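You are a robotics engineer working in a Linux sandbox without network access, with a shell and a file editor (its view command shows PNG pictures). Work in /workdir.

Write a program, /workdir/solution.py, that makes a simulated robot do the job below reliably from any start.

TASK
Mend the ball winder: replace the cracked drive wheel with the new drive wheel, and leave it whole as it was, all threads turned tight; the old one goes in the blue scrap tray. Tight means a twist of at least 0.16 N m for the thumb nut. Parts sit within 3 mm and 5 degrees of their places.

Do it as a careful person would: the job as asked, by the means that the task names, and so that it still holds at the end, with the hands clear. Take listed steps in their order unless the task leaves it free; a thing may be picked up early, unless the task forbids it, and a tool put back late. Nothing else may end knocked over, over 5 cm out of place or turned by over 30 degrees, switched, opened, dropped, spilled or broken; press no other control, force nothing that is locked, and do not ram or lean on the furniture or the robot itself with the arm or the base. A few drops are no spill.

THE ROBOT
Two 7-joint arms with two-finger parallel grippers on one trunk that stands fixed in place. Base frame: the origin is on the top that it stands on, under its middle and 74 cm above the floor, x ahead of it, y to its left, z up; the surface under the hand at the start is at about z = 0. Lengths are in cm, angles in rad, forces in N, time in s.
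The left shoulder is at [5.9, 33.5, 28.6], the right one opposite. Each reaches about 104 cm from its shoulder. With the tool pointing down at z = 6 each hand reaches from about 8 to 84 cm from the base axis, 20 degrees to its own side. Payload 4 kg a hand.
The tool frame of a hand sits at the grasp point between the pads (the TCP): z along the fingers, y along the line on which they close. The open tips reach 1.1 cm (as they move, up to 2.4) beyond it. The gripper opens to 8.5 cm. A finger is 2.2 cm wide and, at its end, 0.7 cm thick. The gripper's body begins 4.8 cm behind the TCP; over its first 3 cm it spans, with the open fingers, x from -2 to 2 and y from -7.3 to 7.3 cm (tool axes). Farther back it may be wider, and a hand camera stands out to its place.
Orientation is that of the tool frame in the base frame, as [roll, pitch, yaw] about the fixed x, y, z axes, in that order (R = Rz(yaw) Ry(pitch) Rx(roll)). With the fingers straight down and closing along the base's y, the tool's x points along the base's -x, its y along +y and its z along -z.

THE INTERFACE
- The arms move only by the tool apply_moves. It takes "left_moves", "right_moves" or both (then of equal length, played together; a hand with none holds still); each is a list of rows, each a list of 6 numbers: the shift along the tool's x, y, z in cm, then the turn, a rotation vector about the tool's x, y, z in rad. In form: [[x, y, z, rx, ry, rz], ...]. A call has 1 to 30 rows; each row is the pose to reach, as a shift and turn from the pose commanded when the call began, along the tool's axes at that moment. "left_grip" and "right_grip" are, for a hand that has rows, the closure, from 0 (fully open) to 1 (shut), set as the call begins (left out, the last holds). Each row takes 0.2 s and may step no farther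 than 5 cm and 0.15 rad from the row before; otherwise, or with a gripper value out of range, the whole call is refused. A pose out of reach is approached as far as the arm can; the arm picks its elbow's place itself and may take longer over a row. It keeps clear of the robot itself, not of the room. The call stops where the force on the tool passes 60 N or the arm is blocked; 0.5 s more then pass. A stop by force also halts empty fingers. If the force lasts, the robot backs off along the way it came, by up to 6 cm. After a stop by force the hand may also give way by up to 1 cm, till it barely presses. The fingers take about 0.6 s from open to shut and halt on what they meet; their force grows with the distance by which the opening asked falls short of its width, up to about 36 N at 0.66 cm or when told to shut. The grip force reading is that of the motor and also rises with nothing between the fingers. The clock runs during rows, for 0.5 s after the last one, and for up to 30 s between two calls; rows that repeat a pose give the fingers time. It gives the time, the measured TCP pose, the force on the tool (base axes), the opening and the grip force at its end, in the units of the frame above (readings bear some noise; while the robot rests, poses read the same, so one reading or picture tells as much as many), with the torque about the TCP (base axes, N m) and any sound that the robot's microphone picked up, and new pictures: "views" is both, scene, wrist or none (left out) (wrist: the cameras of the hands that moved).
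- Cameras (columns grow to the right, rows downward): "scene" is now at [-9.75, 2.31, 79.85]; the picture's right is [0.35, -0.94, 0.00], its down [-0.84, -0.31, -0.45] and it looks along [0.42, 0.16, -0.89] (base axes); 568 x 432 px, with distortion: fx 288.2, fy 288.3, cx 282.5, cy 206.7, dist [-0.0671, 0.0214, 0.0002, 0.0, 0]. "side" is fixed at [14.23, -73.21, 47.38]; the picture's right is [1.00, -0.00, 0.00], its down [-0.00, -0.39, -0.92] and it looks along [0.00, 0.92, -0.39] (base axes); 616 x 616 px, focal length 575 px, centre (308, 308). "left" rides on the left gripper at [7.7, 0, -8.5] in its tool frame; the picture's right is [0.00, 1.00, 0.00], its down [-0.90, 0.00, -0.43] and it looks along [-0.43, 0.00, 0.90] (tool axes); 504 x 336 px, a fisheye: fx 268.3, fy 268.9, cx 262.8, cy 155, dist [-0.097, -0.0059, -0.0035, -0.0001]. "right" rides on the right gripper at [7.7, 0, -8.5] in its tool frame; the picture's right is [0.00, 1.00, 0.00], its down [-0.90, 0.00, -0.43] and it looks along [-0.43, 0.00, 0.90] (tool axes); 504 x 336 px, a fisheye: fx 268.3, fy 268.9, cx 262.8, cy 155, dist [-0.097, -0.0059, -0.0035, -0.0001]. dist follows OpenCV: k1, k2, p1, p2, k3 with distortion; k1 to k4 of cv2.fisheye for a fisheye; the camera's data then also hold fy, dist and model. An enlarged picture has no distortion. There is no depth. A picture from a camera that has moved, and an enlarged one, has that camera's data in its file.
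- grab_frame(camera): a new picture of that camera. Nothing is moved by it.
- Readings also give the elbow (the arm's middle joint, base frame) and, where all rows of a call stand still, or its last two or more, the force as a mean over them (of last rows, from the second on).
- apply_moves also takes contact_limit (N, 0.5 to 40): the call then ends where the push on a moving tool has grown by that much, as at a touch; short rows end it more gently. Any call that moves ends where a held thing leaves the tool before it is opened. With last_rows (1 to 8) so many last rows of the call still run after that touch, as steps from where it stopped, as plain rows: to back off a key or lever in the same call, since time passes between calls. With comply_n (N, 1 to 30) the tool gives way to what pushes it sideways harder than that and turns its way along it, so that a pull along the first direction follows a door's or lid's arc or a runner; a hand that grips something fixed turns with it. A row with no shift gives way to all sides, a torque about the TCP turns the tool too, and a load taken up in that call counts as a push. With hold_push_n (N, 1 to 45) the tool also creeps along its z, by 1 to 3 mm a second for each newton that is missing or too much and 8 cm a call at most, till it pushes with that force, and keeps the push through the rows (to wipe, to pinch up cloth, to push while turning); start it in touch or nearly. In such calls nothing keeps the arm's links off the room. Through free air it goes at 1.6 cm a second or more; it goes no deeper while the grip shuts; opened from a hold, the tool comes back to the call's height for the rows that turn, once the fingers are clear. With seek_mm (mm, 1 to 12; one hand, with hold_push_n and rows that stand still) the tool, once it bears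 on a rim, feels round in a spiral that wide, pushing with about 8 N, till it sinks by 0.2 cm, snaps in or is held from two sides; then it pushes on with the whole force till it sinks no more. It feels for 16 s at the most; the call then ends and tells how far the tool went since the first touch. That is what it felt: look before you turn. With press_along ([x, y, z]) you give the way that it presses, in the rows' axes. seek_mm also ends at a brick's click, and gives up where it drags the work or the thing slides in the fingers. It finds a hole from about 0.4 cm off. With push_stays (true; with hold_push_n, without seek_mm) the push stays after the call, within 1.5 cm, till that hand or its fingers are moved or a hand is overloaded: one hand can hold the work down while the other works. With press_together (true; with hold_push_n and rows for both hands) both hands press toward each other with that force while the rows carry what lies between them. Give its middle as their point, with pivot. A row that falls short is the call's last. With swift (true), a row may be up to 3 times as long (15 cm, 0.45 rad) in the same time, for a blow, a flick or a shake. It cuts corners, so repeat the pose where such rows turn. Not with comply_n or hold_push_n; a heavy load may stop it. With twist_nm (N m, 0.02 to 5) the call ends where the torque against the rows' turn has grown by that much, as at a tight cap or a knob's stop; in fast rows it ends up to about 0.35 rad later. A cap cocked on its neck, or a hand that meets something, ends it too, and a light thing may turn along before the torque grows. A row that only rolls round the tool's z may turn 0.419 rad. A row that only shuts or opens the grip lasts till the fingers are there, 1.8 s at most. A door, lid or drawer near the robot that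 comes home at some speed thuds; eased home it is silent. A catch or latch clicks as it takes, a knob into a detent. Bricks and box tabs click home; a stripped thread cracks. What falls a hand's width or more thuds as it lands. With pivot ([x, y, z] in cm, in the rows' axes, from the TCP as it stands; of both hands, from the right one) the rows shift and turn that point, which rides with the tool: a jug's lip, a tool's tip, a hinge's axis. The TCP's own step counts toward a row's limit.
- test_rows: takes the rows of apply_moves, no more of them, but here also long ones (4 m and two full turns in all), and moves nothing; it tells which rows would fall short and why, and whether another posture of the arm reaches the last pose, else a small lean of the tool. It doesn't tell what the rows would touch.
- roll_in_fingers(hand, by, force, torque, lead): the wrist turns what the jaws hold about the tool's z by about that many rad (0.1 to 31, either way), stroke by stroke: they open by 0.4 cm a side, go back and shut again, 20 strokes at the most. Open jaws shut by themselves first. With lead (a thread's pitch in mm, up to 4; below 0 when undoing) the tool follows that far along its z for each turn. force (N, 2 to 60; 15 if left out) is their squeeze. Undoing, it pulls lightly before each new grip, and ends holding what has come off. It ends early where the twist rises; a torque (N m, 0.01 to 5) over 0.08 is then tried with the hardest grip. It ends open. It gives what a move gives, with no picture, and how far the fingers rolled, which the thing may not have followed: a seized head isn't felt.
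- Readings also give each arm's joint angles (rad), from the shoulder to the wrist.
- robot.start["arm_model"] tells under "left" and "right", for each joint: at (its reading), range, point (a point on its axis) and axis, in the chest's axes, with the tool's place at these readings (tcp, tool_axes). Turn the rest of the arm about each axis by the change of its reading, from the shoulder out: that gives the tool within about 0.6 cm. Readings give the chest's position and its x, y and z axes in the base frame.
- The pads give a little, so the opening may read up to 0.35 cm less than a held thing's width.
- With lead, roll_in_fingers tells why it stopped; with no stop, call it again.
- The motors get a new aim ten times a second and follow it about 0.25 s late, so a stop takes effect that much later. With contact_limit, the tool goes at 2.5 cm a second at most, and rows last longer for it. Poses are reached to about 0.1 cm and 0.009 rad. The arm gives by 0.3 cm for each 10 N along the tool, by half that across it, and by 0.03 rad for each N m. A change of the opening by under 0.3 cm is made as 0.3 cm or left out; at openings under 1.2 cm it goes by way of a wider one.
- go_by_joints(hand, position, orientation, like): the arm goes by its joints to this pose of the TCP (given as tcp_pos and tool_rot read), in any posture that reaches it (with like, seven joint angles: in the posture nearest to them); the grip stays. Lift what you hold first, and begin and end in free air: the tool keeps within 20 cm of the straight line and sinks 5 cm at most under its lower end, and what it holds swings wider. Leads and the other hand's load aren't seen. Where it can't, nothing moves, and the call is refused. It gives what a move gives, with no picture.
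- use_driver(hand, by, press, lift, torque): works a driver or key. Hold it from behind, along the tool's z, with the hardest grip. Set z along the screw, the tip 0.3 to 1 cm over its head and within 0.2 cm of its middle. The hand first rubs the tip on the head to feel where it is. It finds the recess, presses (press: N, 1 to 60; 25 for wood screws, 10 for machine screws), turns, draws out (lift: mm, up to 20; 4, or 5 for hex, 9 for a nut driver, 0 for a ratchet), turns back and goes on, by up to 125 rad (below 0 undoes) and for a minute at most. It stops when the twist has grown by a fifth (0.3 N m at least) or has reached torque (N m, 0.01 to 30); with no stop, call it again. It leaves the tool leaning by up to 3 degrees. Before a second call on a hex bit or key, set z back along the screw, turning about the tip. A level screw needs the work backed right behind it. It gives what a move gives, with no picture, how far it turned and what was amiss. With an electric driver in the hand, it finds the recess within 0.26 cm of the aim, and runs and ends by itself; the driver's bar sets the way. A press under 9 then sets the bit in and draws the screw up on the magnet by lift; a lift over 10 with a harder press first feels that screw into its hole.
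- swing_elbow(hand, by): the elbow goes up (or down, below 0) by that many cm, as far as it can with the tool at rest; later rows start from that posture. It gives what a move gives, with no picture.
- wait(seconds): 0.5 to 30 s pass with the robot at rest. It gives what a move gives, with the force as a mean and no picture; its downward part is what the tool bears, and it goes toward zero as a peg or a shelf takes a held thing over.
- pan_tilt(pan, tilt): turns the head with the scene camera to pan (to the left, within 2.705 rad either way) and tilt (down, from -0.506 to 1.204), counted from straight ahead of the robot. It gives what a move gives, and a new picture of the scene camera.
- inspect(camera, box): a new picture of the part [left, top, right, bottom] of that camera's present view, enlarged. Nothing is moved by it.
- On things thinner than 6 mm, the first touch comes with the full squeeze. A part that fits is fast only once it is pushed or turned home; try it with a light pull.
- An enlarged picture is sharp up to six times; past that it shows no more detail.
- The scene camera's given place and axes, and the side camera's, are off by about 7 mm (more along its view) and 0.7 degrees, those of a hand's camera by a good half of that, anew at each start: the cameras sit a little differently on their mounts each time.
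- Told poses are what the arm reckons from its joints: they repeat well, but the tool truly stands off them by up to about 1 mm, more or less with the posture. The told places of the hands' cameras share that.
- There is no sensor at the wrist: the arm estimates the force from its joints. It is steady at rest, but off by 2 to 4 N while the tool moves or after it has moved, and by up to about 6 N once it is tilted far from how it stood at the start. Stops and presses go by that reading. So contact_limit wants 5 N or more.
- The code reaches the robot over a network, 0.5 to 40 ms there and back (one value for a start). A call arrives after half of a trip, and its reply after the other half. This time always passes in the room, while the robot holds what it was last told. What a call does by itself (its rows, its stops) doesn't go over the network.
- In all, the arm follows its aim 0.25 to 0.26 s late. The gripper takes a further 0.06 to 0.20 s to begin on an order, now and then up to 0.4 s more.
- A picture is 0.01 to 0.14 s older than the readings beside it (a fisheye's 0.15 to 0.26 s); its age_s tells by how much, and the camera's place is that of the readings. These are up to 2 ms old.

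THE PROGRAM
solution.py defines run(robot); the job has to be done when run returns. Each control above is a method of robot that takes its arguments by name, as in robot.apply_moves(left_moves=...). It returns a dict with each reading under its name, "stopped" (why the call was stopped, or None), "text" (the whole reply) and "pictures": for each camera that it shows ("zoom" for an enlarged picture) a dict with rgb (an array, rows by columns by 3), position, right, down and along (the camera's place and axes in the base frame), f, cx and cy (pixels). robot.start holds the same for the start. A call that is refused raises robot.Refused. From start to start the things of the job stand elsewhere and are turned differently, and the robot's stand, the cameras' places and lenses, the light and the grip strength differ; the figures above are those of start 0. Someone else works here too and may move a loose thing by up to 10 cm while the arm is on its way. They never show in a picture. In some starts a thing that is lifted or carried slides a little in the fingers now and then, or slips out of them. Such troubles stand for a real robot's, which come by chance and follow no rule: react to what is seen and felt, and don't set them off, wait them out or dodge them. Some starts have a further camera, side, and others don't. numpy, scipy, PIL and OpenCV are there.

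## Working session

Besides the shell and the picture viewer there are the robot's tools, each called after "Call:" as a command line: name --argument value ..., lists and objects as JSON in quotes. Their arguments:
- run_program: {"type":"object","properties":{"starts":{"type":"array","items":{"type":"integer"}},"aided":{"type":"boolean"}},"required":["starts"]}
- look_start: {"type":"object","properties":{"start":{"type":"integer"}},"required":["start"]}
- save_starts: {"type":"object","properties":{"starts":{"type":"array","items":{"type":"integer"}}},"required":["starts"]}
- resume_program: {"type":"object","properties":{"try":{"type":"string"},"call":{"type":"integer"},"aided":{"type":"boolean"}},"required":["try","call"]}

Start 0 reads:
time: 0.0
left_tcp_pos: [49.0, 55.52, 28.69]
left_tool_rot: [3.141, 0.001, -3.142]
left_force: [0.0, 0.0, 0.0]
left_ft_torque: [0.0, 0.0, 0.0]
left_finger_gap: 8.51
left_finger_force: 0.0
left_joint angles: [-0.101, 0.476, 0.621, 1.374, -0.276, 1.379, -2.419]
left_elbow: [25.49, 35.61, 65.8]
right_tcp_pos: [37.49, -2.86, 37.01]
right_tool_rot: [3.14, 0.002, 3.14]
right_force: [-0.1, 0.0, -0.1]
right_ft_torque: [0.01, -0.01, 0.0]
right_finger_gap: 8.51
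right_finger_force: 0.0
right_joint angles: [0.745, 0.291, -0.021, 1.307, 0.005, 1.539, 2.374]
right_elbow: [15.3, -25.2, 68.9]
chest position: [0.01, 0.0, 28.58]
chest axes: [[1.0, -0.0004, 0.0], [0.0004, 1.0, 0.0], [0.0, 0.0, 1.0]]
head pan, tilt: [0.354, 1.101]
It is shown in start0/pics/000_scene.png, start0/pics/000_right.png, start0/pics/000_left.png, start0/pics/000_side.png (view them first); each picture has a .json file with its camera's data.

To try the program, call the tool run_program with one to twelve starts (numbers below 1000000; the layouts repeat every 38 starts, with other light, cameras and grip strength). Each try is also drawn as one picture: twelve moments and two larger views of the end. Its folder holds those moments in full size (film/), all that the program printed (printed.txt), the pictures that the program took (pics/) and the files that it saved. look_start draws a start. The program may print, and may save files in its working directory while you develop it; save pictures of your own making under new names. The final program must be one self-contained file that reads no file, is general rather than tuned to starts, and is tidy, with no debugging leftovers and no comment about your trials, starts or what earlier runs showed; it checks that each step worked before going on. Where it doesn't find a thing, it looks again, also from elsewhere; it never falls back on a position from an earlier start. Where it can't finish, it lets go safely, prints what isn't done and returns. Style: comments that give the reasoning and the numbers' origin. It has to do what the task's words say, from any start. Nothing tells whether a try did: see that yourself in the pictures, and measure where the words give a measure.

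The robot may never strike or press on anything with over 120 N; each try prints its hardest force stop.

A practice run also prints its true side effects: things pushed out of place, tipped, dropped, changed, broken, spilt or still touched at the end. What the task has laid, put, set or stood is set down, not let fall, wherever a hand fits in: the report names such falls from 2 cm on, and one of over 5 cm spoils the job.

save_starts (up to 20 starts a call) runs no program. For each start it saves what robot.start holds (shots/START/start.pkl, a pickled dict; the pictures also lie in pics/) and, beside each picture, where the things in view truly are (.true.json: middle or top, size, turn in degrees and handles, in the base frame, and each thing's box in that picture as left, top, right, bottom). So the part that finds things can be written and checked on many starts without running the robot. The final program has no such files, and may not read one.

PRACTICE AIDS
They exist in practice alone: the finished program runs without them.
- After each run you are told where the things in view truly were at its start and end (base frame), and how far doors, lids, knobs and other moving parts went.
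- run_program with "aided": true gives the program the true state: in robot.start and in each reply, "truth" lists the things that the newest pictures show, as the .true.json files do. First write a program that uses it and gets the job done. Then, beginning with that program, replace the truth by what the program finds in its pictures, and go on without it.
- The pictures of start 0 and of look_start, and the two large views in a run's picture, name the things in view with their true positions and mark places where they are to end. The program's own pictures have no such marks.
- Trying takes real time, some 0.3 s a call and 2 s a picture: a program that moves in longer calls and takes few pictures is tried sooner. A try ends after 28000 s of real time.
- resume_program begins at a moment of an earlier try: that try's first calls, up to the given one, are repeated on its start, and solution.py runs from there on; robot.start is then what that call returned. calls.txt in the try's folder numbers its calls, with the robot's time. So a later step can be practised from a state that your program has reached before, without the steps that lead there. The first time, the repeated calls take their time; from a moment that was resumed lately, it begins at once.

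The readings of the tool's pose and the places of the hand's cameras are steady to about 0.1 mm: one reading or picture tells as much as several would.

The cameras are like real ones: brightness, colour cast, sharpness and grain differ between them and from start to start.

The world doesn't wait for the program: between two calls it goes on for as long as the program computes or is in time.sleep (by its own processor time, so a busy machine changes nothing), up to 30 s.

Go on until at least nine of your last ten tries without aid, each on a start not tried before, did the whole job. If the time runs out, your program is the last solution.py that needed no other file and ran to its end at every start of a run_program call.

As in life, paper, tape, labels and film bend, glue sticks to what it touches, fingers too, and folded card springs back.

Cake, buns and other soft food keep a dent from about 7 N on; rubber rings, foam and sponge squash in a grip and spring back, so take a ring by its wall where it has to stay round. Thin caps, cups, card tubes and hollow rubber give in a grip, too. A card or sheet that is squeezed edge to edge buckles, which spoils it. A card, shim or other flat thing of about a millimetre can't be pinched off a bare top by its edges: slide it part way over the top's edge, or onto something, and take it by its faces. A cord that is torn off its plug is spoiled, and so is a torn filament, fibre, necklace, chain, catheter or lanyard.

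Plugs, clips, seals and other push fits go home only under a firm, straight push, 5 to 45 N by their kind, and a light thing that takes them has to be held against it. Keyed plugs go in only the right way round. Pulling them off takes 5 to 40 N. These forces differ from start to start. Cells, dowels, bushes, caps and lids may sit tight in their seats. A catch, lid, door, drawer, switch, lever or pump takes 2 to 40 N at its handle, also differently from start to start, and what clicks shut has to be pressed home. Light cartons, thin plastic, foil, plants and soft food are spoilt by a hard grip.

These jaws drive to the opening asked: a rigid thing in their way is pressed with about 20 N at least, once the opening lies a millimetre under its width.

```bash
cd /workdir; ls -laR . | head -50; cat start0/pics/*.json; python3 --version; nproc; free -g
```

```text
.:
total 16
drwxr-xr-x  4 agent agent 4096 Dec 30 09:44 .
drwxr-xr-x 22 root  root  4096 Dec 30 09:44 ..
drwxr-xr-x  2 agent agent 4096 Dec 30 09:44 pics
drwxr-xr-x  3 agent agent 4096 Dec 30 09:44 start0

./pics:
total 8
drwxr-xr-x 2 agent agent 4096 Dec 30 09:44 .
drwxr-xr-x 4 agent agent 4096 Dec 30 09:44 ..

./start0:
total 12
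drwxr-xr-x 3 agent agent 4096 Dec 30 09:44 .
drwxr-xr-x 4 agent agent 4096 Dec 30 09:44 ..
drwxr-xr-x 2 agent agent 4096 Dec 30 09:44 pics

./start0/pics:
total 1428
drwxr-xr-x 2 agent agent   4096 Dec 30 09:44 .
drwxr-xr-x 3 agent agent   4096 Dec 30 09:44 ..
-rw-r--r-- 1 agent agent    270 Jan  1  1970 000_left.json
-rw-r--r-- 1 agent agent 192492 Jan  1  1970 000_left.png
-rw-r--r-- 1 agent agent    268 Jan  1  1970 000_right.json
-rw-r--r-- 1 agent agent 251701 Jan  1  1970 000_right.png
-rw-r--r-- 1 agent agent    269 Jan  1  1970 000_scene.json
-rw-r--r-- 1 agent agent 391333 Jan  1  1970 000_scene.png
-rw-r--r-- 1 agent agent    193 Jan  1  1970 000_side.json
-rw-r--r-- 1 agent agent 594651 Jan  1  1970 000_side.png
{"position": [41.3, 55.44, 37.2], "right": [0.0009, 1.0, -0.0003], "down": [0.9036, -0.0006, 0.4284], "along": [0.4284, -0.0006, -0.9036], "f": 268.3, "cx": 262.8, "cy": 155.0, "fy": 268.9, "dist": [-0.097, -0.0059, -0.0035, -0.0001], "model": "fisheye", "age_s": 0.212}{"position": [29.71, -2.9, 45.45], "right": [0.0024, 1.0, 0.0018], "down": [0.9028, -0.0029, 0.4302], "along": [0.4302, 0.0006, -0.9028], "f": 268.3, "cx": 262.8, "cy": 155.0, "fy": 268.9, "dist": [-0.097, -0.0059, -0.0035, -0.0001], "model": "fisheye", "age_s": 0.21}{"position": [-9.75, 2.31, 79.85], "right": [0.3459, -0.9383, 0.0], "down": [-0.8371, -0.3086, -0.4518], "along": [0.4239, 0.1563, -0.8921], "f": 288.2, "cx": 282.5, "cy": 206.7, "fy": 288.3, "dist": [-0.0671, 0.0214, 0.0002, 0.0, 0], "model": "radial", "age_s": 0.101}{"position": [14.23, -73.21, 47.38], "right": [1.0, -0.0045, 0.0], "down": [-0.0017, -0.3904, -0.9206], "along": [0.0041, 0.9206, -0.3904], "f": 575.0, "cx": 308.0, "cy": 308.0, "age_s": 0.109}Python 3.13.15
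2
               total        used        free      shared  buff/cache   available
Mem:               3           0           3           0           0           3
Swap:              0           0           0
```

View /workdir/start0/pics/000_scene.png

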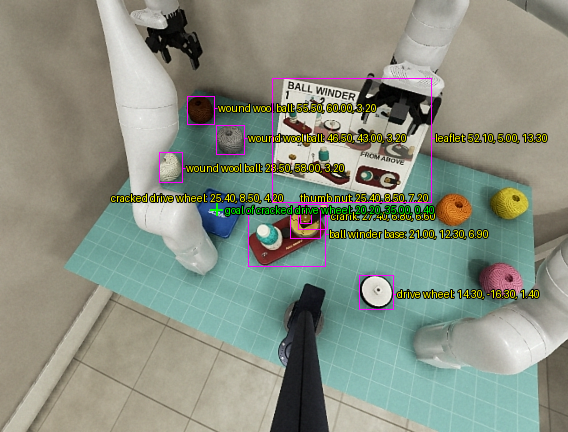

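View /workdir/start0/pics/000_right.png

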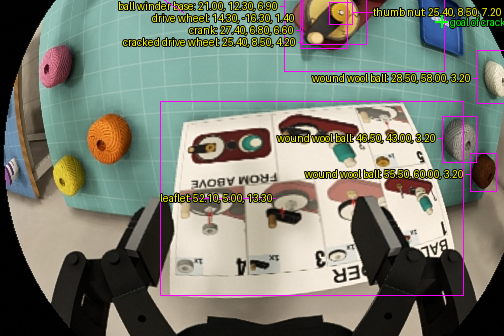

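View /workdir/start0/pics/000_left.png

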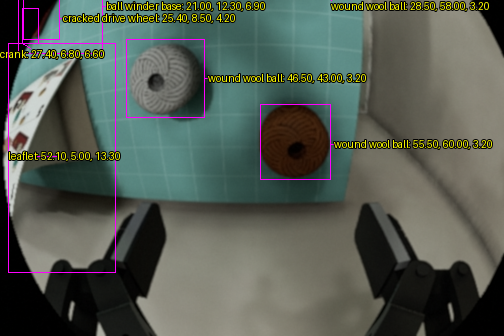

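View /workdir/start0/pics/000_side.png

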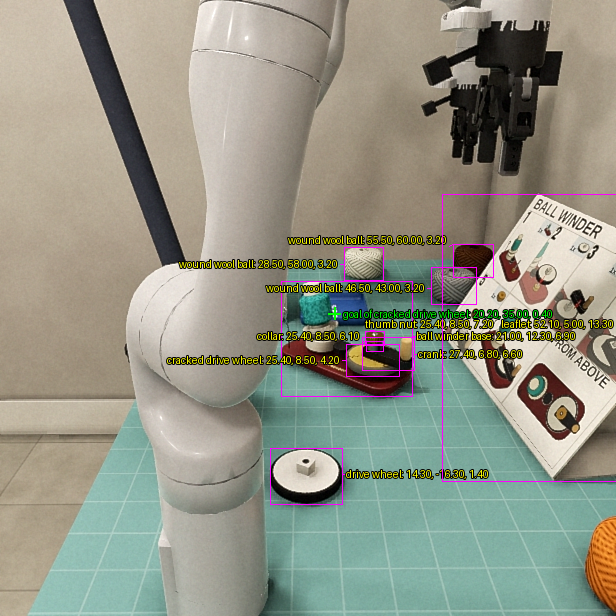

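Call:
save_starts --starts '[0,1,2,3,4,5,6,7,8,9,10,11,12,13,14,15,16,17,18,19]'

```text
shots/0: start.pkl, pics/000_scene.true.json, pics/000_right.true.json, pics/000_left.true.json, pics/000_side.true.json
shots/1: start.pkl, pics/000_scene.true.json, pics/000_right.true.json, pics/000_left.true.json, pics/000_side.true.json
shots/2: start.pkl, pics/000_scene.true.json, pics/000_right.true.json, pics/000_left.true.json, pics/000_side.true.json
shots/3: start.pkl, pics/000_scene.true.json, pics/000_right.true.json, pics/000_left.true.json, pics/000_side.true.json
shots/4: start.pkl, pics/000_scene.true.json, pics/000_right.true.json, pics/000_left.true.json, pics/000_side.true.json
shots/5: start.pkl, pics/000_scene.true.json, pics/000_right.true.json, pics/000_left.true.json, pics/000_side.true.json
shots/6: start.pkl, pics/000_scene.true.json, pics/000_right.true.json, pics/000_left.true.json, pics/000_side.true.json
shots/7: start.pkl, pics/000_scene.true.json, pics/000_right.true.json, pics/000_left.true.json, pics/000_side.true.json
shots/8: start.pkl, pics/000_scene.true.json, pics/000_right.true.json, pics/000_left.true.json, pics/000_side.true.json
shots/9: start.pkl, pics/000_scene.true.json, pics/000_right.true.json, pics/000_left.true.json, pics/000_side.true.json
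shots/10: start.pkl, pics/000_scene.true.json, pics/000_right.true.json, pics/000_left.true.json, pics/000_side.true.json
shots/11: start.pkl, pics/000_scene.true.json, pics/000_right.true.json, pics/000_left.true.json, pics/000_side.true.json
shots/12: start.pkl, pics/000_scene.true.json, pics/000_right.true.json, pics/000_left.true.json, pics/000_side.true.json
shots/13: start.pkl, pics/000_scene.true.json, pics/000_right.true.json, pics/000_left.true.json, pics/000_side.true.json
shots/14: start.pkl, pics/000_scene.true.json, pics/000_right.true.json, pics/000_left.true.json, pics/000_side.true.json
shots/15: start.pkl, pics/000_scene.true.json, pics/000_right.true.json, pics/000_left.true.json, pics/000_side.true.json
shots/16: start.pkl, pics/000_scene.true.json, pics/000_right.true.json, pics/000_left.true.json, pics/000_side.true.json
shots/17: start.pkl, pics/000_scene.true.json, pics/000_right.true.json, pics/000_left.true.json, pics/000_side.true.json
shots/18: start.pkl, pics/000_scene.true.json, pics/000_right.true.json, pics/000_left.true.json, pics/000_side.true.json
shots/19: start.pkl, pics/000_scene.true.json, pics/000_right.true.json, pics/000_left.true.json, pics/000_side.true.json
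```

Call:
look_start --start 1

```text
time: 0.0
left_tcp_pos: [42.54, 17.34, 33.86]
left_tool_rot: [-3.141, -0.003, 3.142]
left_force: [0.2, -0.1, -0.2]
left_ft_torque: [0.0, 0.03, -0.01]
left_finger_gap: 8.53
left_finger_force: 0.0
left_joint angles: [-0.021, 0.255, -0.553, 1.503, 0.133, 1.424, 2.604]
left_elbow: [16.29, 33.79, 69.41]
right_tcp_pos: [42.11, -18.52, 36.37]
right_tool_rot: [3.14, 0.002, 3.141]
right_force: [-0.1, 0.0, 0.0]
right_ft_torque: [-0.01, -0.04, 0.01]
right_finger_gap: 8.53
right_finger_force: 0.0
right_joint angles: [-0.269, 0.276, -0.867, 1.456, 0.209, 1.504, 2.548]
right_elbow: [16.41, -36.7, 69.2]
chest position: [-0.01, 0.0, 28.57]
chest axes: [[1.0, -0.0004, 0.0], [0.0004, 1.0, 0.0], [0.0, 0.0, 1.0]]
head pan, tilt: [0.251, 1.201]
pictures: runs/002_start1/pics/000_scene.png, runs/002_start1/pics/000_right.png, runs/002_start1/pics/000_left.png, runs/002_start1/pics/000_side.png
```

```bash
cd /workdir; cat shots/0/pics/000_side.true.json; echo; cat shots/0/pics/000_scene.true.json; echo; ls shots/0/pics; python3 -c "
import pickle
d=pickle.load(open('shots/0/start.pkl','rb'))
for k,v in d.items():
    if k=='pictures':
        for c,p in v.items(): print(c,{a:(b.shape if a=='rgb' else b) for a,b in p.items()})
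    else: print(k,repr(v))
"; pip list 2>/dev/null
```

```text
{"time_s": 0.0, "things": [{"name": "ball winder base", "centre": [21.0, 12.3, 6.9], "size": [22.5, 10.4, 13.8], "yaw": -40.0, "tilt": 0, "foot_top_z": [0.0, 13.8], "box": [281, 281, 412, 396]}, {"name": "drive wheel", "centre": [14.3, -16.3, 1.4], "size": [9.0, 9.0, 2.8], "yaw": 150.0, "tilt": 0, "foot_top_z": [0.0, 2.8], "box": [270, 448, 342, 504]}, {"name": "crank", "centre": [27.4, 6.8, 6.6], "size": [8.5, 3.2, 4.8], "yaw": -40.0, "tilt": 0, "foot_top_z": [4.2, 9.0], "box": [362, 337, 414, 370]}, {"name": "collar", "centre": [25.4, 8.5, 6.1], "size": [2.6, 2.6, 0.9], "yaw": -40.0, "tilt": 0, "foot_top_z": [5.6, 6.5], "box": [366, 341, 383, 351]}, {"name": "thumb nut", "centre": [25.4, 8.5, 7.2], "size": [3.0, 3.0, 1.4], "yaw": -40.0, "tilt": 0, "foot_top_z": [6.5, 7.9], "box": [365, 331, 384, 345]}, {"name": "cracked drive wheel", "centre": [25.4, 8.5, 4.2], "size": [9.0, 9.0, 2.8], "yaw": -40.0, "tilt": 0, "foot_top_z": [2.8, 5.6], "box": [346, 344, 399, 376]}, {"name": "blue scrap tray", "top": [20.2, 35.0, 0.4], "size": [12.6, 12.6], "yaw": -90.0}, {"name": "wound wool ball", "centre": [55.5, 60.0, 3.2], "size": [9.2, 9.2, 6.4], "yaw": 10.0, "tilt": 0, "foot_top_z": [0.0, 6.4], "box": [453, 244, 493, 277]}, {"name": "wound wool ball", "centre": [46.5, 43.0, 3.2], "size": [9.2, 9.2, 6.4], "yaw": -40.0, "tilt": 0, "foot_top_z": [0.0, 6.4], "box": [431, 267, 476, 304]}, {"name": "wound wool ball", "centre": [28.5, 58.0, 3.2], "size": [9.2, 9.2, 6.4], "yaw": -90.0, "tilt": 0, "foot_top_z": [0.0, 6.4], "box": [344, 247, 383, 280]}, {"name": "leaflet", "centre": [52.1, 5.0, 13.3], "size": [42.0, 19.3, 26.5], "yaw": -84.0, "tilt": 0, "foot_top_z": [0.0, 26.5], "box": [442, 194, 616, 481]}]}
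{"time_s": 0.0, "things": [{"name": "ball winder base", "centre": [21.0, 12.3, 6.9], "size": [22.5, 10.4, 13.8], "yaw": -40.0, "tilt": 0, "foot_top_z": [0.0, 13.8], "box": [248, 208, 325, 266]}, {"name": "drive wheel", "centre": [14.3, -16.3, 1.4], "size": [9.0, 9.0, 2.8], "yaw": 150.0, "tilt": 0, "foot_top_z": [0.0, 2.8], "box": [359, 275, 393, 309]}, {"name": "crank", "centre": [27.4, 6.8, 6.6], "size": [8.5, 3.2, 4.8], "yaw": -40.0, "tilt": 0, "foot_top_z": [4.2, 9.0], "box": [298, 204, 327, 229]}, {"name": "collar", "centre": [25.4, 8.5, 6.1], "size": [2.6, 2.6, 0.9], "yaw": -40.0, "tilt": 0, "foot_top_z": [5.6, 6.5]}, {"name": "thumb nut", "centre": [25.4, 8.5, 7.2], "size": [3.0, 3.0, 1.4], "yaw": -40.0, "tilt": 0, "foot_top_z": [6.5, 7.9], "box": [300, 212, 311, 223]}, {"name": "cracked drive wheel", "centre": [25.4, 8.5, 4.2], "size": [9.0, 9.0, 2.8], "yaw": -40.0, "tilt": 0, "foot_top_z": [2.8, 5.6], "box": [290, 208, 320, 238]}, {"name": "blue scrap tray", "top": [20.2, 35.0, 0.4], "size": [12.6, 12.6], "yaw": -90.0}, {"name": "wound wool ball", "centre": [55.5, 60.0, 3.2], "size": [9.2, 9.2, 6.4], "yaw": 10.0, "tilt": 0, "foot_top_z": [0.0, 6.4], "box": [187, 96, 214, 124]}, {"name": "wound wool ball", "centre": [46.5, 43.0, 3.2], "size": [9.2, 9.2, 6.4], "yaw": -40.0, "tilt": 0, "foot_top_z": [0.0, 6.4], "box": [216, 125, 244, 154]}, {"name": "wound wool ball", "centre": [28.5, 58.0, 3.2], "size": [9.2, 9.2, 6.4], "yaw": -90.0, "tilt": 0, "foot_top_z": [0.0, 6.4], "box": [159, 152, 182, 182]}, {"name": "leaflet", "centre": [52.1, 5.0, 13.3], "size": [42.0, 19.3, 26.5], "yaw": -84.0, "tilt": 0, "foot_top_z": [0.0, 26.5], "box": [272, 78, 431, 202]}]}
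000_left.json
000_left.png
000_left.true.json
000_right.json
000_right.png
000_right.true.json
000_scene.json
000_scene.png
000_scene.true.json
000_side.json
000_side.png
000_side.true.json
stopped None
text 'time: 0.0\nleft_tcp_pos: [49.0, 55.52, 28.69]\nleft_tool_rot: [3.141, 0.001, -3.142]\nleft_force: [0.0, 0.0, 0.0]\nleft_ft_torque: [0.0, 0.0, 0.0]\nleft_finger_gap: 8.51\nleft_finger_force: 0.0\nleft_joint angles: [-0.101, 0.476, 0.621, 1.374, -0.276, 1.379, -2.419]\nleft_elbow: [25.49, 35.61, 65.8]\nright_tcp_pos: [37.49, -2.86, 37.01]\nright_tool_rot: [3.14, 0.002, 3.14]\nright_force: [-0.1, 0.0, -0.1]\nright_ft_torque: [0.01, -0.01, 0.0]\nright_finger_gap: 8.51\nright_finger_force: 0.0\nright_joint angles: [0.745, 0.291, -0.021, 1.307, 0.005, 1.539, 2.374]\nright_elbow: [15.3, -25.2, 68.9]\nchest position: [0.01, 0.0, 28.58]\nchest axes: [[1.0, -0.0004, 0.0], [0.0004, 1.0, 0.0], [0.0, 0.0, 1.0]]\nhead pan, tilt: [0.354, 1.101]'
time 0.0
left_tcp_pos [49.0, 55.52, 28.69]
left_tool_rot [3.141, 0.001, -3.142]
left_force [0.0, 0.0, 0.0]
left_ft_torque [0.0, 0.0, 0.0]
left_finger_gap 8.51
left_finger_force 0.0
left_joint angles [-0.101, 0.476, 0.621, 1.374, -0.276, 1.379, -2.419]
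left_elbow [25.49, 35.61, 65.8]
right_tcp_pos [37.49, -2.86, 37.01]
right_tool_rot [3.14, 0.002, 3.14]
right_force [-0.1, 0.0, -0.1]
right_ft_torque [0.01, -0.01, 0.0]
right_finger_gap 8.51
right_finger_force 0.0
right_joint angles [0.745, 0.291, -0.021, 1.307, 0.005, 1.539, 2.374]
right_elbow [15.3, -25.2, 68.9]
chest position [0.01, 0.0, 28.58]
chest axes [[1.0, -0.0004, 0.0], [0.0004, 1.0, 0.0], [0.0, 0.0, 1.0]]
head pan, tilt [0.354, 1.101]
scene {'position': array([-9.75,  2.31, 79.85]), 'right': array([ 0.3459, -0.9383,  0.    ]), 'down': array([-0.8371, -0.3086, -0.4518]), 'along': array([ 0.4239,  0.1563, -0.8921]), 'f': 288.2, 'cx': 282.5, 'cy': 206.7, 'fy': 288.3, 'dist': array([-0.0671,  0.0214,  0.0002,  0.    ,  0.    ]), 'model': 'radial', 'age_s': 0.101, 'rgb': (432, 568, 3)}
right {'position': array([29.71, -2.9 , 45.45]), 'right': array([0.0024, 1.    , 0.0018]), 'down': array([ 0.9028, -0.0029,  0.4302]), 'along': array([ 4.302e-01,  6.000e-04, -9.028e-01]), 'f': 268.3, 'cx': 262.8, 'cy': 155.0, 'fy': 268.9, 'dist': array([-0.097 , -0.0059, -0.0035, -0.0001]), 'model': 'fisheye', 'age_s': 0.21, 'rgb': (336, 504, 3)}
left {'position': array([41.3 , 55.44, 37.2 ]), 'right': array([ 9.e-04,  1.e+00, -3.e-04]), 'down': array([ 9.036e-01, -6.000e-04,  4.284e-01]), 'along': array([ 4.284e-01, -6.000e-04, -9.036e-01]), 'f': 268.3, 'cx': 262.8, 'cy': 155.0, 'fy': 268.9, 'dist': array([-0.097 , -0.0059, -0.0035, -0.0001]), 'model': 'fisheye', 'age_s': 0.212, 'rgb': (336, 504, 3)}
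side {'position': array([ 14.23, -73.21,  47.38]), 'right': array([ 1.    , -0.0045,  0.    ]), 'down': array([-0.0017, -0.3904, -0.9206]), 'along': array([ 0.0041,  0.9206, -0.3904]), 'f': 575.0, 'cx': 308.0, 'cy': 308.0, 'age_s': 0.109, 'rgb': (616, 616, 3)}
arm_model {'left': {'at': [-0.1021, 0.47595, 0.62099, 1.3734, -0.27506, 1.37898, -2.4192], 'range': [[-3.05433, 3.05433], [-2.19911, 2.19911], [-3.05433, 3.05433], [0.03491, 2.53073], [-3.05433, 3.05433], [-2.04204, 2.04204], [-3.05433, 3.05433]], 'point': [[6.0, 33.0, -12.83], [5.95, 33.53, 0.0], [15.47, 35.15, 18.7], [25.44, 35.65, 37.23], [41.17, 48.7, 33.08], [48.98, 55.56, 31.06], [48.99, 55.54, 14.31]], 'axis': [[0.0, 0.0, -1.0], [-0.1019, 0.9948, 0.0], [0.4558, 0.0467, 0.8889], [-0.5974, 0.7564, 0.2666], [0.7364, 0.649, -0.1911], [-0.6612, 0.7503, 0.0], [-0.0003, -0.0003, -1.0]], 'slides': [False, False, False, False, False, False, False], 'tcp': [48.98, 55.53, 0.11], 'tool_axes': [[-1.0, 0.0, 0.0003], [0.0, 1.0, -0.0003], [-0.0003, -0.0003, -1.0]]}, 'right': {'at': [0.74543, 0.29234, -0.02147, 1.30795, 0.00576, 1.53903, 2.37417], 'range': [[-3.05433, 3.05433], [-2.19911, 2.19911], [-3.05433, 3.05433], [0.03491, 2.53073], [-3.05433, 3.05433], [-2.04204, 2.04204], [-3.05433, 3.05433]], 'point': [[6.0, -33.0, -12.83], [6.36, -33.39, 0.0], [11.25, -29.75, 20.15], [15.26, -25.18, 40.3], [29.84, -10.28, 39.69], [37.45, -2.92, 39.38], [37.47, -2.88, 22.64]], 'axis': [[0.0, 0.0, 1.0], [-0.6783, 0.7348, 0.0], [-0.2118, -0.1954, -0.9576], [-0.6932, 0.7207, 0.0062], [-0.7203, -0.6931, 0.0293], [-0.6934, 0.7206, 0.0004], [-0.0014, -0.002, 1.0]], 'slides': [False, False, False, False, False, False, False], 'tcp': [37.49, -2.85, 8.43], 'tool_axes': [[-1.0, 0.0013, -0.0014], [0.0013, 1.0, 0.002], [0.0014, 0.002, -1.0]]}}
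```

View /workdir/shots/0/pics/000_side.png

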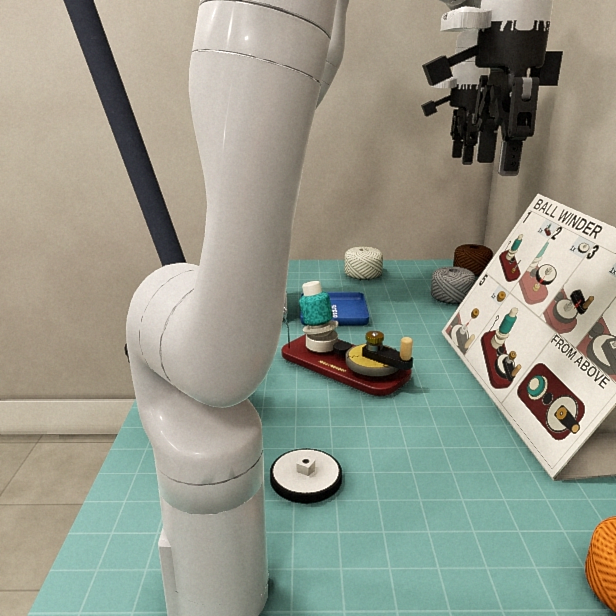

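View /workdir/runs/002_start1/pics/000_scene.png

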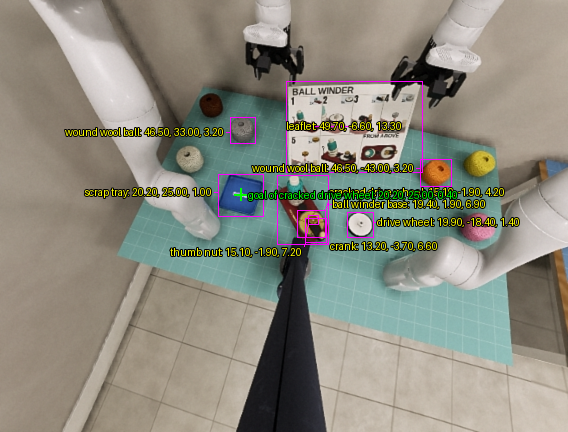

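```bash
cd /workdir; cat > tab.py <<'E'
import json,glob,pickle,sys,os
for s in sorted(int(x) for x in os.listdir('shots')):
    T={}
    for f in glob.glob(f'shots/{s}/pics/*.true.json'):
        for t in json.load(open(f))['things']:
            if 'wool' in t['name']: T.setdefault('wool',set()).add(tuple(t['centre'][:2]))
            else: T[t['name']]=t
    d=pickle.load(open(f'shots/{s}/start.pkl','rb'))
    print(s,list(d['pictures']),d['left_tcp_pos'],d['right_tcp_pos'],d['head pan, tilt'],d['chest position'])
    for k,t in T.items():
        if k=='wool': print('    wool',sorted(t))
        else: print('   ',k,t.get('centre',t.get('top')),t['size'],t['yaw'])
E
python3 tab.py | head -240
```

```text
0 ['scene', 'right', 'left', 'side'] [49.0, 55.52, 28.69] [37.49, -2.86, 37.01] [0.354, 1.101] [0.01, 0.0, 28.58]
    ball winder base [21.0, 12.3, 6.9] [22.5, 10.4, 13.8] -40.0
    drive wheel [14.3, -16.3, 1.4] [9.0, 9.0, 2.8] 150.0
    crank [27.4, 6.8, 6.6] [8.5, 3.2, 4.8] -40.0
    collar [25.4, 8.5, 6.1] [2.6, 2.6, 0.9] -40.0
    thumb nut [25.4, 8.5, 7.2] [3.0, 3.0, 1.4] -40.0
    cracked drive wheel [25.4, 8.5, 4.2] [9.0, 9.0, 2.8] -40.0
    blue scrap tray [20.2, 35.0, 0.4] [12.6, 12.6] -90.0
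    wool [(28.5, 58.0), (46.5, 43.0), (55.5, 60.0)]
    leaflet [52.1, 5.0, 13.3] [42.0, 19.3, 26.5] -84.0
1 ['scene', 'right', 'left', 'side'] [42.54, 17.34, 33.86] [42.11, -18.52, 36.37] [0.251, 1.201] [-0.01, 0.0, 28.57]
    ball winder base [19.4, 1.9, 6.9] [22.5, 10.4, 13.8] -138.0
    drive wheel [19.9, -18.4, 1.4] [9.0, 9.0, 2.8] -115.0
    crank [13.2, -3.7, 6.6] [8.5, 3.2, 4.8] -138.0
    collar [15.1, -1.9, 6.1] [2.6, 2.6, 0.9] -138.0
    thumb nut [15.1, -1.9, 7.2] [3.0, 3.0, 1.4] -138.0
    cracked drive wheel [15.1, -1.9, 4.2] [9.0, 9.0, 2.8] -138.0
    blue scrap tray [20.2, 25.0, 0.4] [12.6, 12.6] -90.0
    leaflet [49.7, -6.6, 13.3] [42.0, 19.3, 26.5] -72.0
    wool [(46.5, -43.0), (46.5, 33.0)]
    scrap tray [20.2, 25.0, 1.0] [13.5, 13.5, 2.0] -90.0
2 ['scene', 'right', 'left', 'side'] [54.26, -2.24, 28.02] [40.34, -51.63, 35.66] [-0.408, 1.054] [-0.01, -0.01, 28.57]
    ball winder base [23.9, -20.8, 6.9] [22.5, 10.4, 13.8] -170.0
    drive wheel [22.7, -35.8, 1.4] [9.0, 9.0, 2.8] 71.0
    crank [15.6, -22.3, 6.6] [8.5, 3.2, 4.8] -170.0
    collar [18.2, -21.8, 6.1] [2.6, 2.6, 0.9] -170.0
    thumb nut [18.2, -21.8, 7.2] [3.0, 3.0, 1.4] -170.0
    cracked drive wheel [18.2, -21.8, 4.2] [9.0, 9.0, 2.8] -170.0
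    blue scrap tray [20.2, 5.0, 0.4] [12.6, 12.6] -90.0
    leaflet [50.2, -20.7, 13.3] [42.0, 19.3, 26.5] -97.0
    wool [(28.5, -78.0), (46.5, -63.0), (46.5, 13.0), (55.5, 30.0)]
    scrap tray [20.2, 5.0, 1.0] [13.5, 13.5, 2.0] -90.0
3 ['scene', 'right', 'left', 'side'] [44.75, 30.89, 32.89] [37.47, -3.58, 35.84] [0.33, 1.131] [-0.01, -0.02, 28.59]
    ball winder base [28.2, 9.6, 6.9] [22.5, 10.4, 13.8] -99.0
    drive wheel [21.2, -20.4, 1.4] [9.0, 9.0, 2.8] 133.0
    crank [26.8, 1.3, 6.6] [8.5, 3.2, 4.8] -99.0
    collar [27.3, 3.9, 6.1] [2.6, 2.6, 0.9] -99.0
    thumb nut [27.3, 3.9, 7.2] [3.0, 3.0, 1.4] -99.0
    cracked drive wheel [27.3, 3.9, 4.2] [9.0, 9.0, 2.8] -99.0
    blue scrap tray [25.2, 40.0, 0.4] [12.6, 12.6] -90.0
    leaflet [54.3, 17.0, 13.3] [42.0, 19.3, 26.5] -90.0
    wool [(51.5, -28.0), (51.5, 48.0)]
    scrap tray [25.2, 40.0, 1.0] [13.5, 13.5, 2.0] -90.0
4 ['scene', 'right', 'left', 'side'] [41.81, 19.17, 27.09] [47.13, -27.18, 27.23] [0.031, 1.14] [-0.0, 0.01, 28.58]
    ball winder base [26.8, -0.3, 6.9] [22.5, 10.4, 13.8] -141.0
    drive wheel [19.8, -26.9, 1.4] [9.0, 9.0, 2.8] -101.0
    crank [20.2, -5.5, 6.6] [8.5, 3.2, 4.8] -141.0
    collar [22.3, -3.9, 6.1] [2.6, 2.6, 0.9] -141.0
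    thumb nut [22.3, -3.9, 7.2] [3.0, 3.0, 1.4] -141.0
    cracked drive wheel [22.3, -3.9, 4.2] [9.0, 9.0, 2.8] -141.0
    blue scrap tray [25.2, 30.0, 0.4] [12.6, 12.6] -90.0
    wool [(33.5, -53.0), (33.5, 53.0), (51.5, -38.0), (51.5, 38.0), (60.5, -55.0)]
    leaflet [59.7, -7.1, 13.3] [42.0, 19.3, 26.5] -90.0
    scrap tray [25.2, 30.0, 1.0] [13.5, 13.5, 2.0] -90.0
5 ['scene', 'right', 'left', 'side'] [49.24, 51.34, 32.41] [37.18, 5.68, 34.78] [0.061, 1.236] [-0.01, -0.01, 28.57]
    ball winder base [12.5, 4.7, 6.9] [22.5, 10.4, 13.8] 83.0
    drive wheel [22.7, 33.5, 1.4] [9.0, 9.0, 2.8] -6.0
    crank [13.5, 13.0, 6.6] [8.5, 3.2, 4.8] 83.0
    collar [13.2, 10.4, 6.1] [2.6, 2.6, 0.9] 83.0
    thumb nut [13.2, 10.4, 7.2] [3.0, 3.0, 1.4] 83.0
    cracked drive wheel [13.2, 10.4, 4.2] [9.0, 9.0, 2.8] 83.0
    blue scrap tray [4.8, -20.0, 0.4] [12.6, 12.6] 90.0
6 ['scene', 'right', 'left', 'side'] [45.71, -4.99, 37.76] [42.25, -62.24, 30.14] [-0.188, 1.157] [-0.03, 0.0, 28.6]
    ball winder base [12.9, -5.8, 6.9] [22.5, 10.4, 13.8] -92.0
    drive wheel [26.7, -46.4, 1.4] [9.0, 9.0, 2.8] 140.0
    crank [12.7, -14.2, 6.6] [8.5, 3.2, 4.8] -92.0
    collar [12.8, -11.6, 6.1] [2.6, 2.6, 0.9] -92.0
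    thumb nut [12.8, -11.6, 7.2] [3.0, 3.0, 1.4] -92.0
    cracked drive wheel [12.8, -11.6, 4.2] [9.0, 9.0, 2.8] -92.0
    blue scrap tray [25.2, 15.0, 0.4] [12.6, 12.6] -90.0
    wool [(33.5, -68.0), (51.5, -53.0), (51.5, 23.0), (60.5, -70.0)]
    leaflet [58.6, -12.9, 13.3] [42.0, 19.3, 26.5] -89.0
7 ['scene', 'right', 'left', 'side'] [54.25, -2.25, 31.26] [45.78, -59.66, 26.91] [-0.461, 1.201] [-0.0, -0.01, 28.57]
    ball winder base [25.8, -20.6, 6.9] [22.5, 10.4, 13.8] -80.0
    drive wheel [0.6, -20.8, 1.4] [9.0, 9.0, 2.8] -148.0
    crank [27.3, -28.8, 6.6] [8.5, 3.2, 4.8] -80.0
    collar [26.8, -26.2, 6.1] [2.6, 2.6, 0.9] -80.0
    thumb nut [26.8, -26.2, 7.2] [3.0, 3.0, 1.4] -80.0
    cracked drive wheel [26.8, -26.2, 4.2] [9.0, 9.0, 2.8] -80.0
    blue scrap tray [20.2, 5.0, 0.4] [12.6, 12.6] -90.0
    wool [(28.5, -78.0), (46.5, -63.0), (46.5, 13.0), (55.5, -80.0), (55.5, 30.0)]
    leaflet [54.4, -22.3, 13.3] [42.0, 19.3, 26.5] -95.0
8 ['scene', 'right', 'left', 'side'] [45.89, 3.27, 37.77] [50.77, -39.75, 31.48] [0.056, 1.098] [0.0, 0.01, 28.58]
    ball winder base [17.5, -7.7, 6.9] [22.5, 10.4, 13.8] -62.0
    drive wheel [35.9, -26.1, 1.4] [9.0, 9.0, 2.8] -115.0
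    crank [21.5, -15.1, 6.6] [8.5, 3.2, 4.8] -62.0
    collar [20.2, -12.8, 6.1] [2.6, 2.6, 0.9] -62.0
    thumb nut [20.2, -12.8, 7.2] [3.0, 3.0, 1.4] -62.0
    cracked drive wheel [20.2, -12.8, 4.2] [9.0, 9.0, 2.8] -62.0
    blue scrap tray [25.2, 30.0, 0.4] [12.6, 12.6] -90.0
    wool [(33.5, -53.0), (51.5, -38.0), (60.5, -55.0)]
    leaflet [51.5, 4.3, 13.3] [42.0, 19.3, 26.5] -94.0
9 ['scene', 'right', 'left', 'side'] [52.76, 48.34, 29.99] [37.45, -3.28, 33.63] [0.169, 1.154] [0.0, 0.0, 28.57]
    ball winder base [26.4, 13.9, 6.9] [22.5, 10.4, 13.8] -97.0
    drive wheel [19.5, -15.5, 1.4] [9.0, 9.0, 2.8] 47.0
    crank [25.4, 5.6, 6.6] [8.5, 3.2, 4.8] -97.0
    collar [25.7, 8.2, 6.1] [2.6, 2.6, 0.9] -97.0
    thumb nut [25.7, 8.2, 7.2] [3.0, 3.0, 1.4] -97.0
    cracked drive wheel [25.7, 8.2, 4.2] [9.0, 9.0, 2.8] -97.0
    blue scrap tray [25.2, 40.0, 0.4] [12.6, 12.6] -90.0
    wool [(33.5, 63.0), (51.5, -28.0), (51.5, 48.0), (60.5, 65.0)]
    leaflet [51.8, 4.9, 13.3] [42.0, 19.3, 26.5] -93.0
    scrap tray [25.2, 40.0, 1.0] [13.5, 13.5, 2.0] -90.0
10 ['scene', 'right', 'left', 'side'] [45.94, -1.19, 37.77] [42.61, -53.71, 36.32] [-0.257, 1.115] [0.0, 0.01, 28.58]
    ball winder base [26.2, -17.1, 6.9] [22.5, 10.4, 13.8] -43.0
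    drive wheel [18.9, -40.6, 1.4] [9.0, 9.0, 2.8] 50.0
    crank [32.4, -22.8, 6.6] [8.5, 3.2, 4.8] -43.0
    collar [30.4, -21.0, 6.1] [2.6, 2.6, 0.9] -43.0
    thumb nut [30.4, -21.0, 7.2] [3.0, 3.0, 1.4] -43.0
    cracked drive wheel [30.4, -21.0, 4.2] [9.0, 9.0, 2.8] -43.0
    blue scrap tray [20.2, 15.0, 0.4] [12.6, 12.6] -90.0
    leaflet [51.0, -15.1, 13.3] [42.0, 19.3, 26.5] -94.0
    wool [(28.5, -68.0), (46.5, -53.0), (46.5, 23.0), (55.5, -70.0)]
11 ['scene', 'right', 'left', 'side'] [42.62, 17.22, 28.59] [43.77, -14.16, 34.12] [0.147, 1.131] [0.01, -0.01, 28.57]
    ball winder base [24.1, 0.9, 6.9] [22.5, 10.4, 13.8] -118.0
    drive wheel [28.1, -18.9, 1.4] [9.0, 9.0, 2.8] 178.0
    crank [20.1, -6.4, 6.6] [8.5, 3.2, 4.8] -118.0
    collar [21.4, -4.1, 6.1] [2.6, 2.6, 0.9] -118.0
    thumb nut [21.4, -4.1, 7.2] [3.0, 3.0, 1.4] -118.0
    cracked drive wheel [21.4, -4.1, 4.2] [9.0, 9.0, 2.8] -118.0
    blue scrap tray [25.2, 40.0, 0.4] [12.6, 12.6] -90.0
    leaflet [52.7, 5.5, 13.3] [42.0, 19.3, 26.5] -80.0
    wool [(33.5, -43.0), (51.5, -28.0), (51.5, 48.0)]
    scrap tray [25.2, 40.0, 1.0] [13.5, 13.5, 2.0] -90.0
12 ['scene', 'right', 'left', 'side'] [45.97, -1.8, 37.73] [43.99, -49.75, 31.49] [-0.356, 1.066] [0.03, 0.01, 28.56]
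    ball winder base [32.4, -23.8, 6.9] [22.5, 10.4, 13.8] -57.0
    drive wheel [23.8, -51.4, 1.4] [9.0, 9.0, 2.8] 121.0
    crank [37.0, -30.8, 6.6] [8.5, 3.2, 4.8] -57.0
    collar [35.6, -28.6, 6.1] [2.6, 2.6, 0.9] -57.0
    thumb nut [35.6, -28.6, 7.2] [3.0, 3.0, 1.4] -57.0
    cracked drive wheel [35.6, -28.6, 4.2] [9.0, 9.0, 2.8] -57.0
    blue scrap tray [25.2, 15.0, 0.4] [12.6, 12.6] -90.0
    wool [(33.5, -68.0), (51.5, -53.0), (51.5, 23.0), (60.5, -70.0)]
    leaflet [60.6, -19.4, 13.3] [42.0, 19.3, 26.5] -90.0
13 ['scene', 'right', 'left', 'side'] [45.12, -8.7, 27.62] [39.42, -53.98, 36.63] [-0.227, 1.098] [-0.01, 0.01, 28.59]
    ball winder base [26.2, -13.4, 6.9] [22.5, 10.4, 13.8] -44.0
    drive wheel [30.5, -37.7, 1.4] [9.0, 9.0, 2.8] -117.0
    crank [32.2, -19.2, 6.6] [8.5, 3.2, 4.8] -44.0
    collar [30.3, -17.3, 6.1] [2.6, 2.6, 0.9] -44.0
    thumb nut [30.3, -17.4, 7.2] [3.0, 3.0, 1.4] -44.0
    cracked drive wheel [30.3, -17.4, 4.2] [9.0, 9.0, 2.8] -44.0
    blue scrap tray [25.2, 10.0, 0.4] [12.6, 12.6] -90.0
    leaflet [55.4, -19.6, 13.3] [42.0, 19.3, 26.5] -80.0
    wool [(33.5, -73.0), (51.5, -58.0), (51.5, 18.0), (60.5, -75.0)]
    scrap tray [25.2, 10.0, 1.0] [13.5, 13.5, 2.0] -90.0
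14 ['scene', 'right', 'left', 'side'] [37.05, 27.25, 36.17] [37.39, -3.91, 34.7] [-0.276, 1.201] [0.01, 0.01, 28.57]
    ball winder base [15.0, 0.8, 6.9] [22.5, 10.4, 13.8] 82.0
    drive wheel [23.2, 22.8, 1.4] [9.0, 9.0, 2.8] 141.0
    crank [16.1, 9.1, 6.6] [8.5, 3.2, 4.8] 82.0
    collar [15.7, 6.5, 6.1] [2.6, 2.6, 0.9] 82.0
    thumb nut [15.7, 6.5, 7.2] [3.0, 3.0, 1.4] 82.0
    cracked drive wheel [15.7, 6.5, 4.2] [9.0, 9.0, 2.8] 82.0
    blue scrap tray [4.8, -20.0, 0.4] [12.6, 12.6] 90.0
15 ['scene', 'right', 'left', 'side'] [36.29, 9.98, 35.2] [49.3, -22.81, 30.89] [-0.168, 1.127] [0.01, -0.0, 28.57]
    ball winder base [18.6, 0.8, 6.9] [22.5, 10.4, 13.8] -121.0
    drive wheel [32.0, -28.6, 1.4] [9.0, 9.0, 2.8] 122.0
    crank [14.2, -6.4, 6.6] [8.5, 3.2, 4.8] -121.0
    collar [15.6, -4.1, 6.1] [2.6, 2.6, 0.9] -121.0
    thumb nut [15.6, -4.1, 7.2] [3.0, 3.0, 1.4] -121.0
    cracked drive wheel [15.6, -4.1, 4.2] [9.0, 9.0, 2.8] -121.0
    blue scrap tray [25.2, 25.0, 0.4] [12.6, 12.6] -90.0
    leaflet [55.2, 1.8, 13.3] [42.0, 19.3, 26.5] -94.0
    wool [(51.5, -43.0), (51.5, 33.0)]
    scrap tray [25.2, 25.0, 1.0] [13.5, 13.5, 2.0] -90.0
16 ['scene', 'right', 'left', 'side'] [41.88, 62.5, 27.7] [37.66, 0.54, 28.68] [0.712, 1.201] [0.01, 0.01, 28.58]
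    ball winder base [29.9, 27.2, 6.9] [22.5, 10.4, 13.8] -74.0
    drive wheel [8.2, 11.7, 1.4] [9.0, 9.0, 2.8] -11.0
    crank [32.1, 19.1, 6.6] [8.5, 3.2, 4.8] -74.0
    collar [31.4, 21.7, 6.1] [2.6, 2.6, 0.9] -74.0
    thumb nut [31.4, 21.7, 7.2] [3.0, 3.0, 1.4] -74.0
    cracked drive wheel [31.4, 21.7, 4.2] [9.0, 9.0, 2.8] -74.0
    blue scrap tray [25.2, 50.0, 0.4] [12.6, 12.6] -90.0
    wool [(33.5, -33.0), (33.5, 73.0), (51.5, -18.0), (51.5, 58.0), (60.5, 75.0)]
    leaflet [56.6, 20.0, 13.3] [42.0, 19.3, 26.5] -101.0
    scrap tray [25.2, 50.0, 1.0] [13.5, 13.5, 2.0] -90.0
17 ['scene', 'right', 'left', 'side'] [40.89, 35.79, 33.09] [37.51, 3.1, 33.91] [0.534, 1.201] [-0.01, -0.01, 28.58]
    ball winder base [21.8, 9.0, 6.9] [22.5, 10.4, 13.8] -15.0
    drive wheel [17.3, -10.2, 1.4] [9.0, 9.0, 2.8] 147.0
    crank [30.0, 6.9, 6.6] [8.5, 3.2, 4.8] -15.0
    collar [27.4, 7.6, 6.1] [2.6, 2.6, 0.9] -15.0
    thumb nut [27.4, 7.6, 7.2] [3.0, 3.0, 1.4] -15.0
    cracked drive wheel [27.4, 7.6, 4.2] [9.0, 9.0, 2.8] -15.0
    blue scrap tray [25.2, 40.0, 0.4] [12.6, 12.6] -90.0
    wool [(33.5, 63.0), (51.5, 48.0)]
    leaflet [58.7, 15.9, 13.3] [42.0, 19.3, 26.5] -84.0
    scrap tray [25.2, 40.0, 1.0] [13.5, 13.5, 2.0] -90.0
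18 ['scene', 'right', 'left', 'side'] [45.81, -4.13, 37.77] [42.49, -53.59, 33.85] [-0.326, 1.115] [0.0, 0.01, 28.58]
    ball winder base [19.9, -16.7, 6.9] [22.5, 10.4, 13.8] -90.0
    drive wheel [30.9, -42.5, 1.4] [9.0, 9.0, 2.8] -148.0
    crank [19.9, -25.1, 6.6] [8.5, 3.2, 4.8] -90.0
    collar [19.9, -22.4, 6.1] [2.6, 2.6, 0.9] -90.0
    thumb nut [19.9, -22.4, 7.2] [3.0, 3.0, 1.4] -90.0
    cracked drive wheel [19.9, -22.4, 4.2] [9.0, 9.0, 2.8] -90.0
    blue scrap tray [25.2, 15.0, 0.4] [12.6, 12.6] -90.0
    wool [(33.5, -68.0), (51.5, -53.0), (51.5, 23.0), (60.5, -70.0)]
    leaflet [56.6, -16.7, 13.3] [42.0, 19.3, 26.5] -101.0
19 ['scene', 'right', 'left', 'side'] [38.25, 25.53, 35.25] [35.42, -12.6, 37.31] [-0.04, 1.084] [-0.01, 0.02, 28.58]
    ball winder base [19.8, 2.4, 6.9] [22.5, 10.4, 13.8] -149.0
    drive wheel [8.7, -19.7, 1.4] [9.0, 9.0, 2.8] 177.0
    crank [12.6, -1.9, 6.6] [8.5, 3.2, 4.8] -149.0
    collar [14.9, -0.6, 6.1] [2.6, 2.6, 0.9] -149.0
    thumb nut [14.9, -0.6, 7.2] [3.0, 3.0, 1.4] -149.0
    cracked drive wheel [14.9, -0.6, 4.2] [9.0, 9.0, 2.8] -149.0
    blue scrap tray [25.2, 30.0, 0.4] [12.6, 12.6] -90.0
    leaflet [54.6, -2.6, 13.3] [42.0, 19.3, 26.5] -82.0
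    wool [(33.5, 53.0), (51.5, 38.0)]
    scrap tray [25.2, 30.0, 1.0] [13.5, 13.5, 2.0] -90.0
```

```bash
cd /workdir; cat > mont.py <<'E'
import sys,cv2,numpy as np
def mont(files,cols,out,scale=1.0,labels=None):
    ims=[cv2.imread(f) if isinstance(f,str) else f for f in files]
    h=max(i.shape[0] for i in ims); w=max(i.shape[1] for i in ims)
    rows=(len(ims)+cols-1)//cols
    M=np.zeros((rows*h,cols*w,3),np.uint8)
    for k,i in enumerate(ims):
        i=i.copy()
        if labels: cv2.putText(i,str(labels[k]),(4,16),0,0.55,(0,255,255),2)
        M[k//cols*h:k//cols*h+i.shape[0],k%cols*w:k%cols*w+i.shape[1]]=i
    if scale!=1: M=cv2.resize(M,None,fx=scale,fy=scale,interpolation=cv2.INTER_AREA if scale<1 else cv2.INTER_CUBIC)
    cv2.imwrite(out,M)
if __name__=='__main__':
    mont(sys.argv[4:],int(sys.argv[1]),sys.argv[3],float(sys.argv[2]),[f.split('/')[-1][:-4] for f in sys.argv[4:]])
E
mkdir -p v; python3 -c "
from mont import *
mont([f'shots/{s}/pics/000_scene.png' for s in range(12)],3,'v/m1.png',1,list(range(12)))
"
```

```text
(no output)
```

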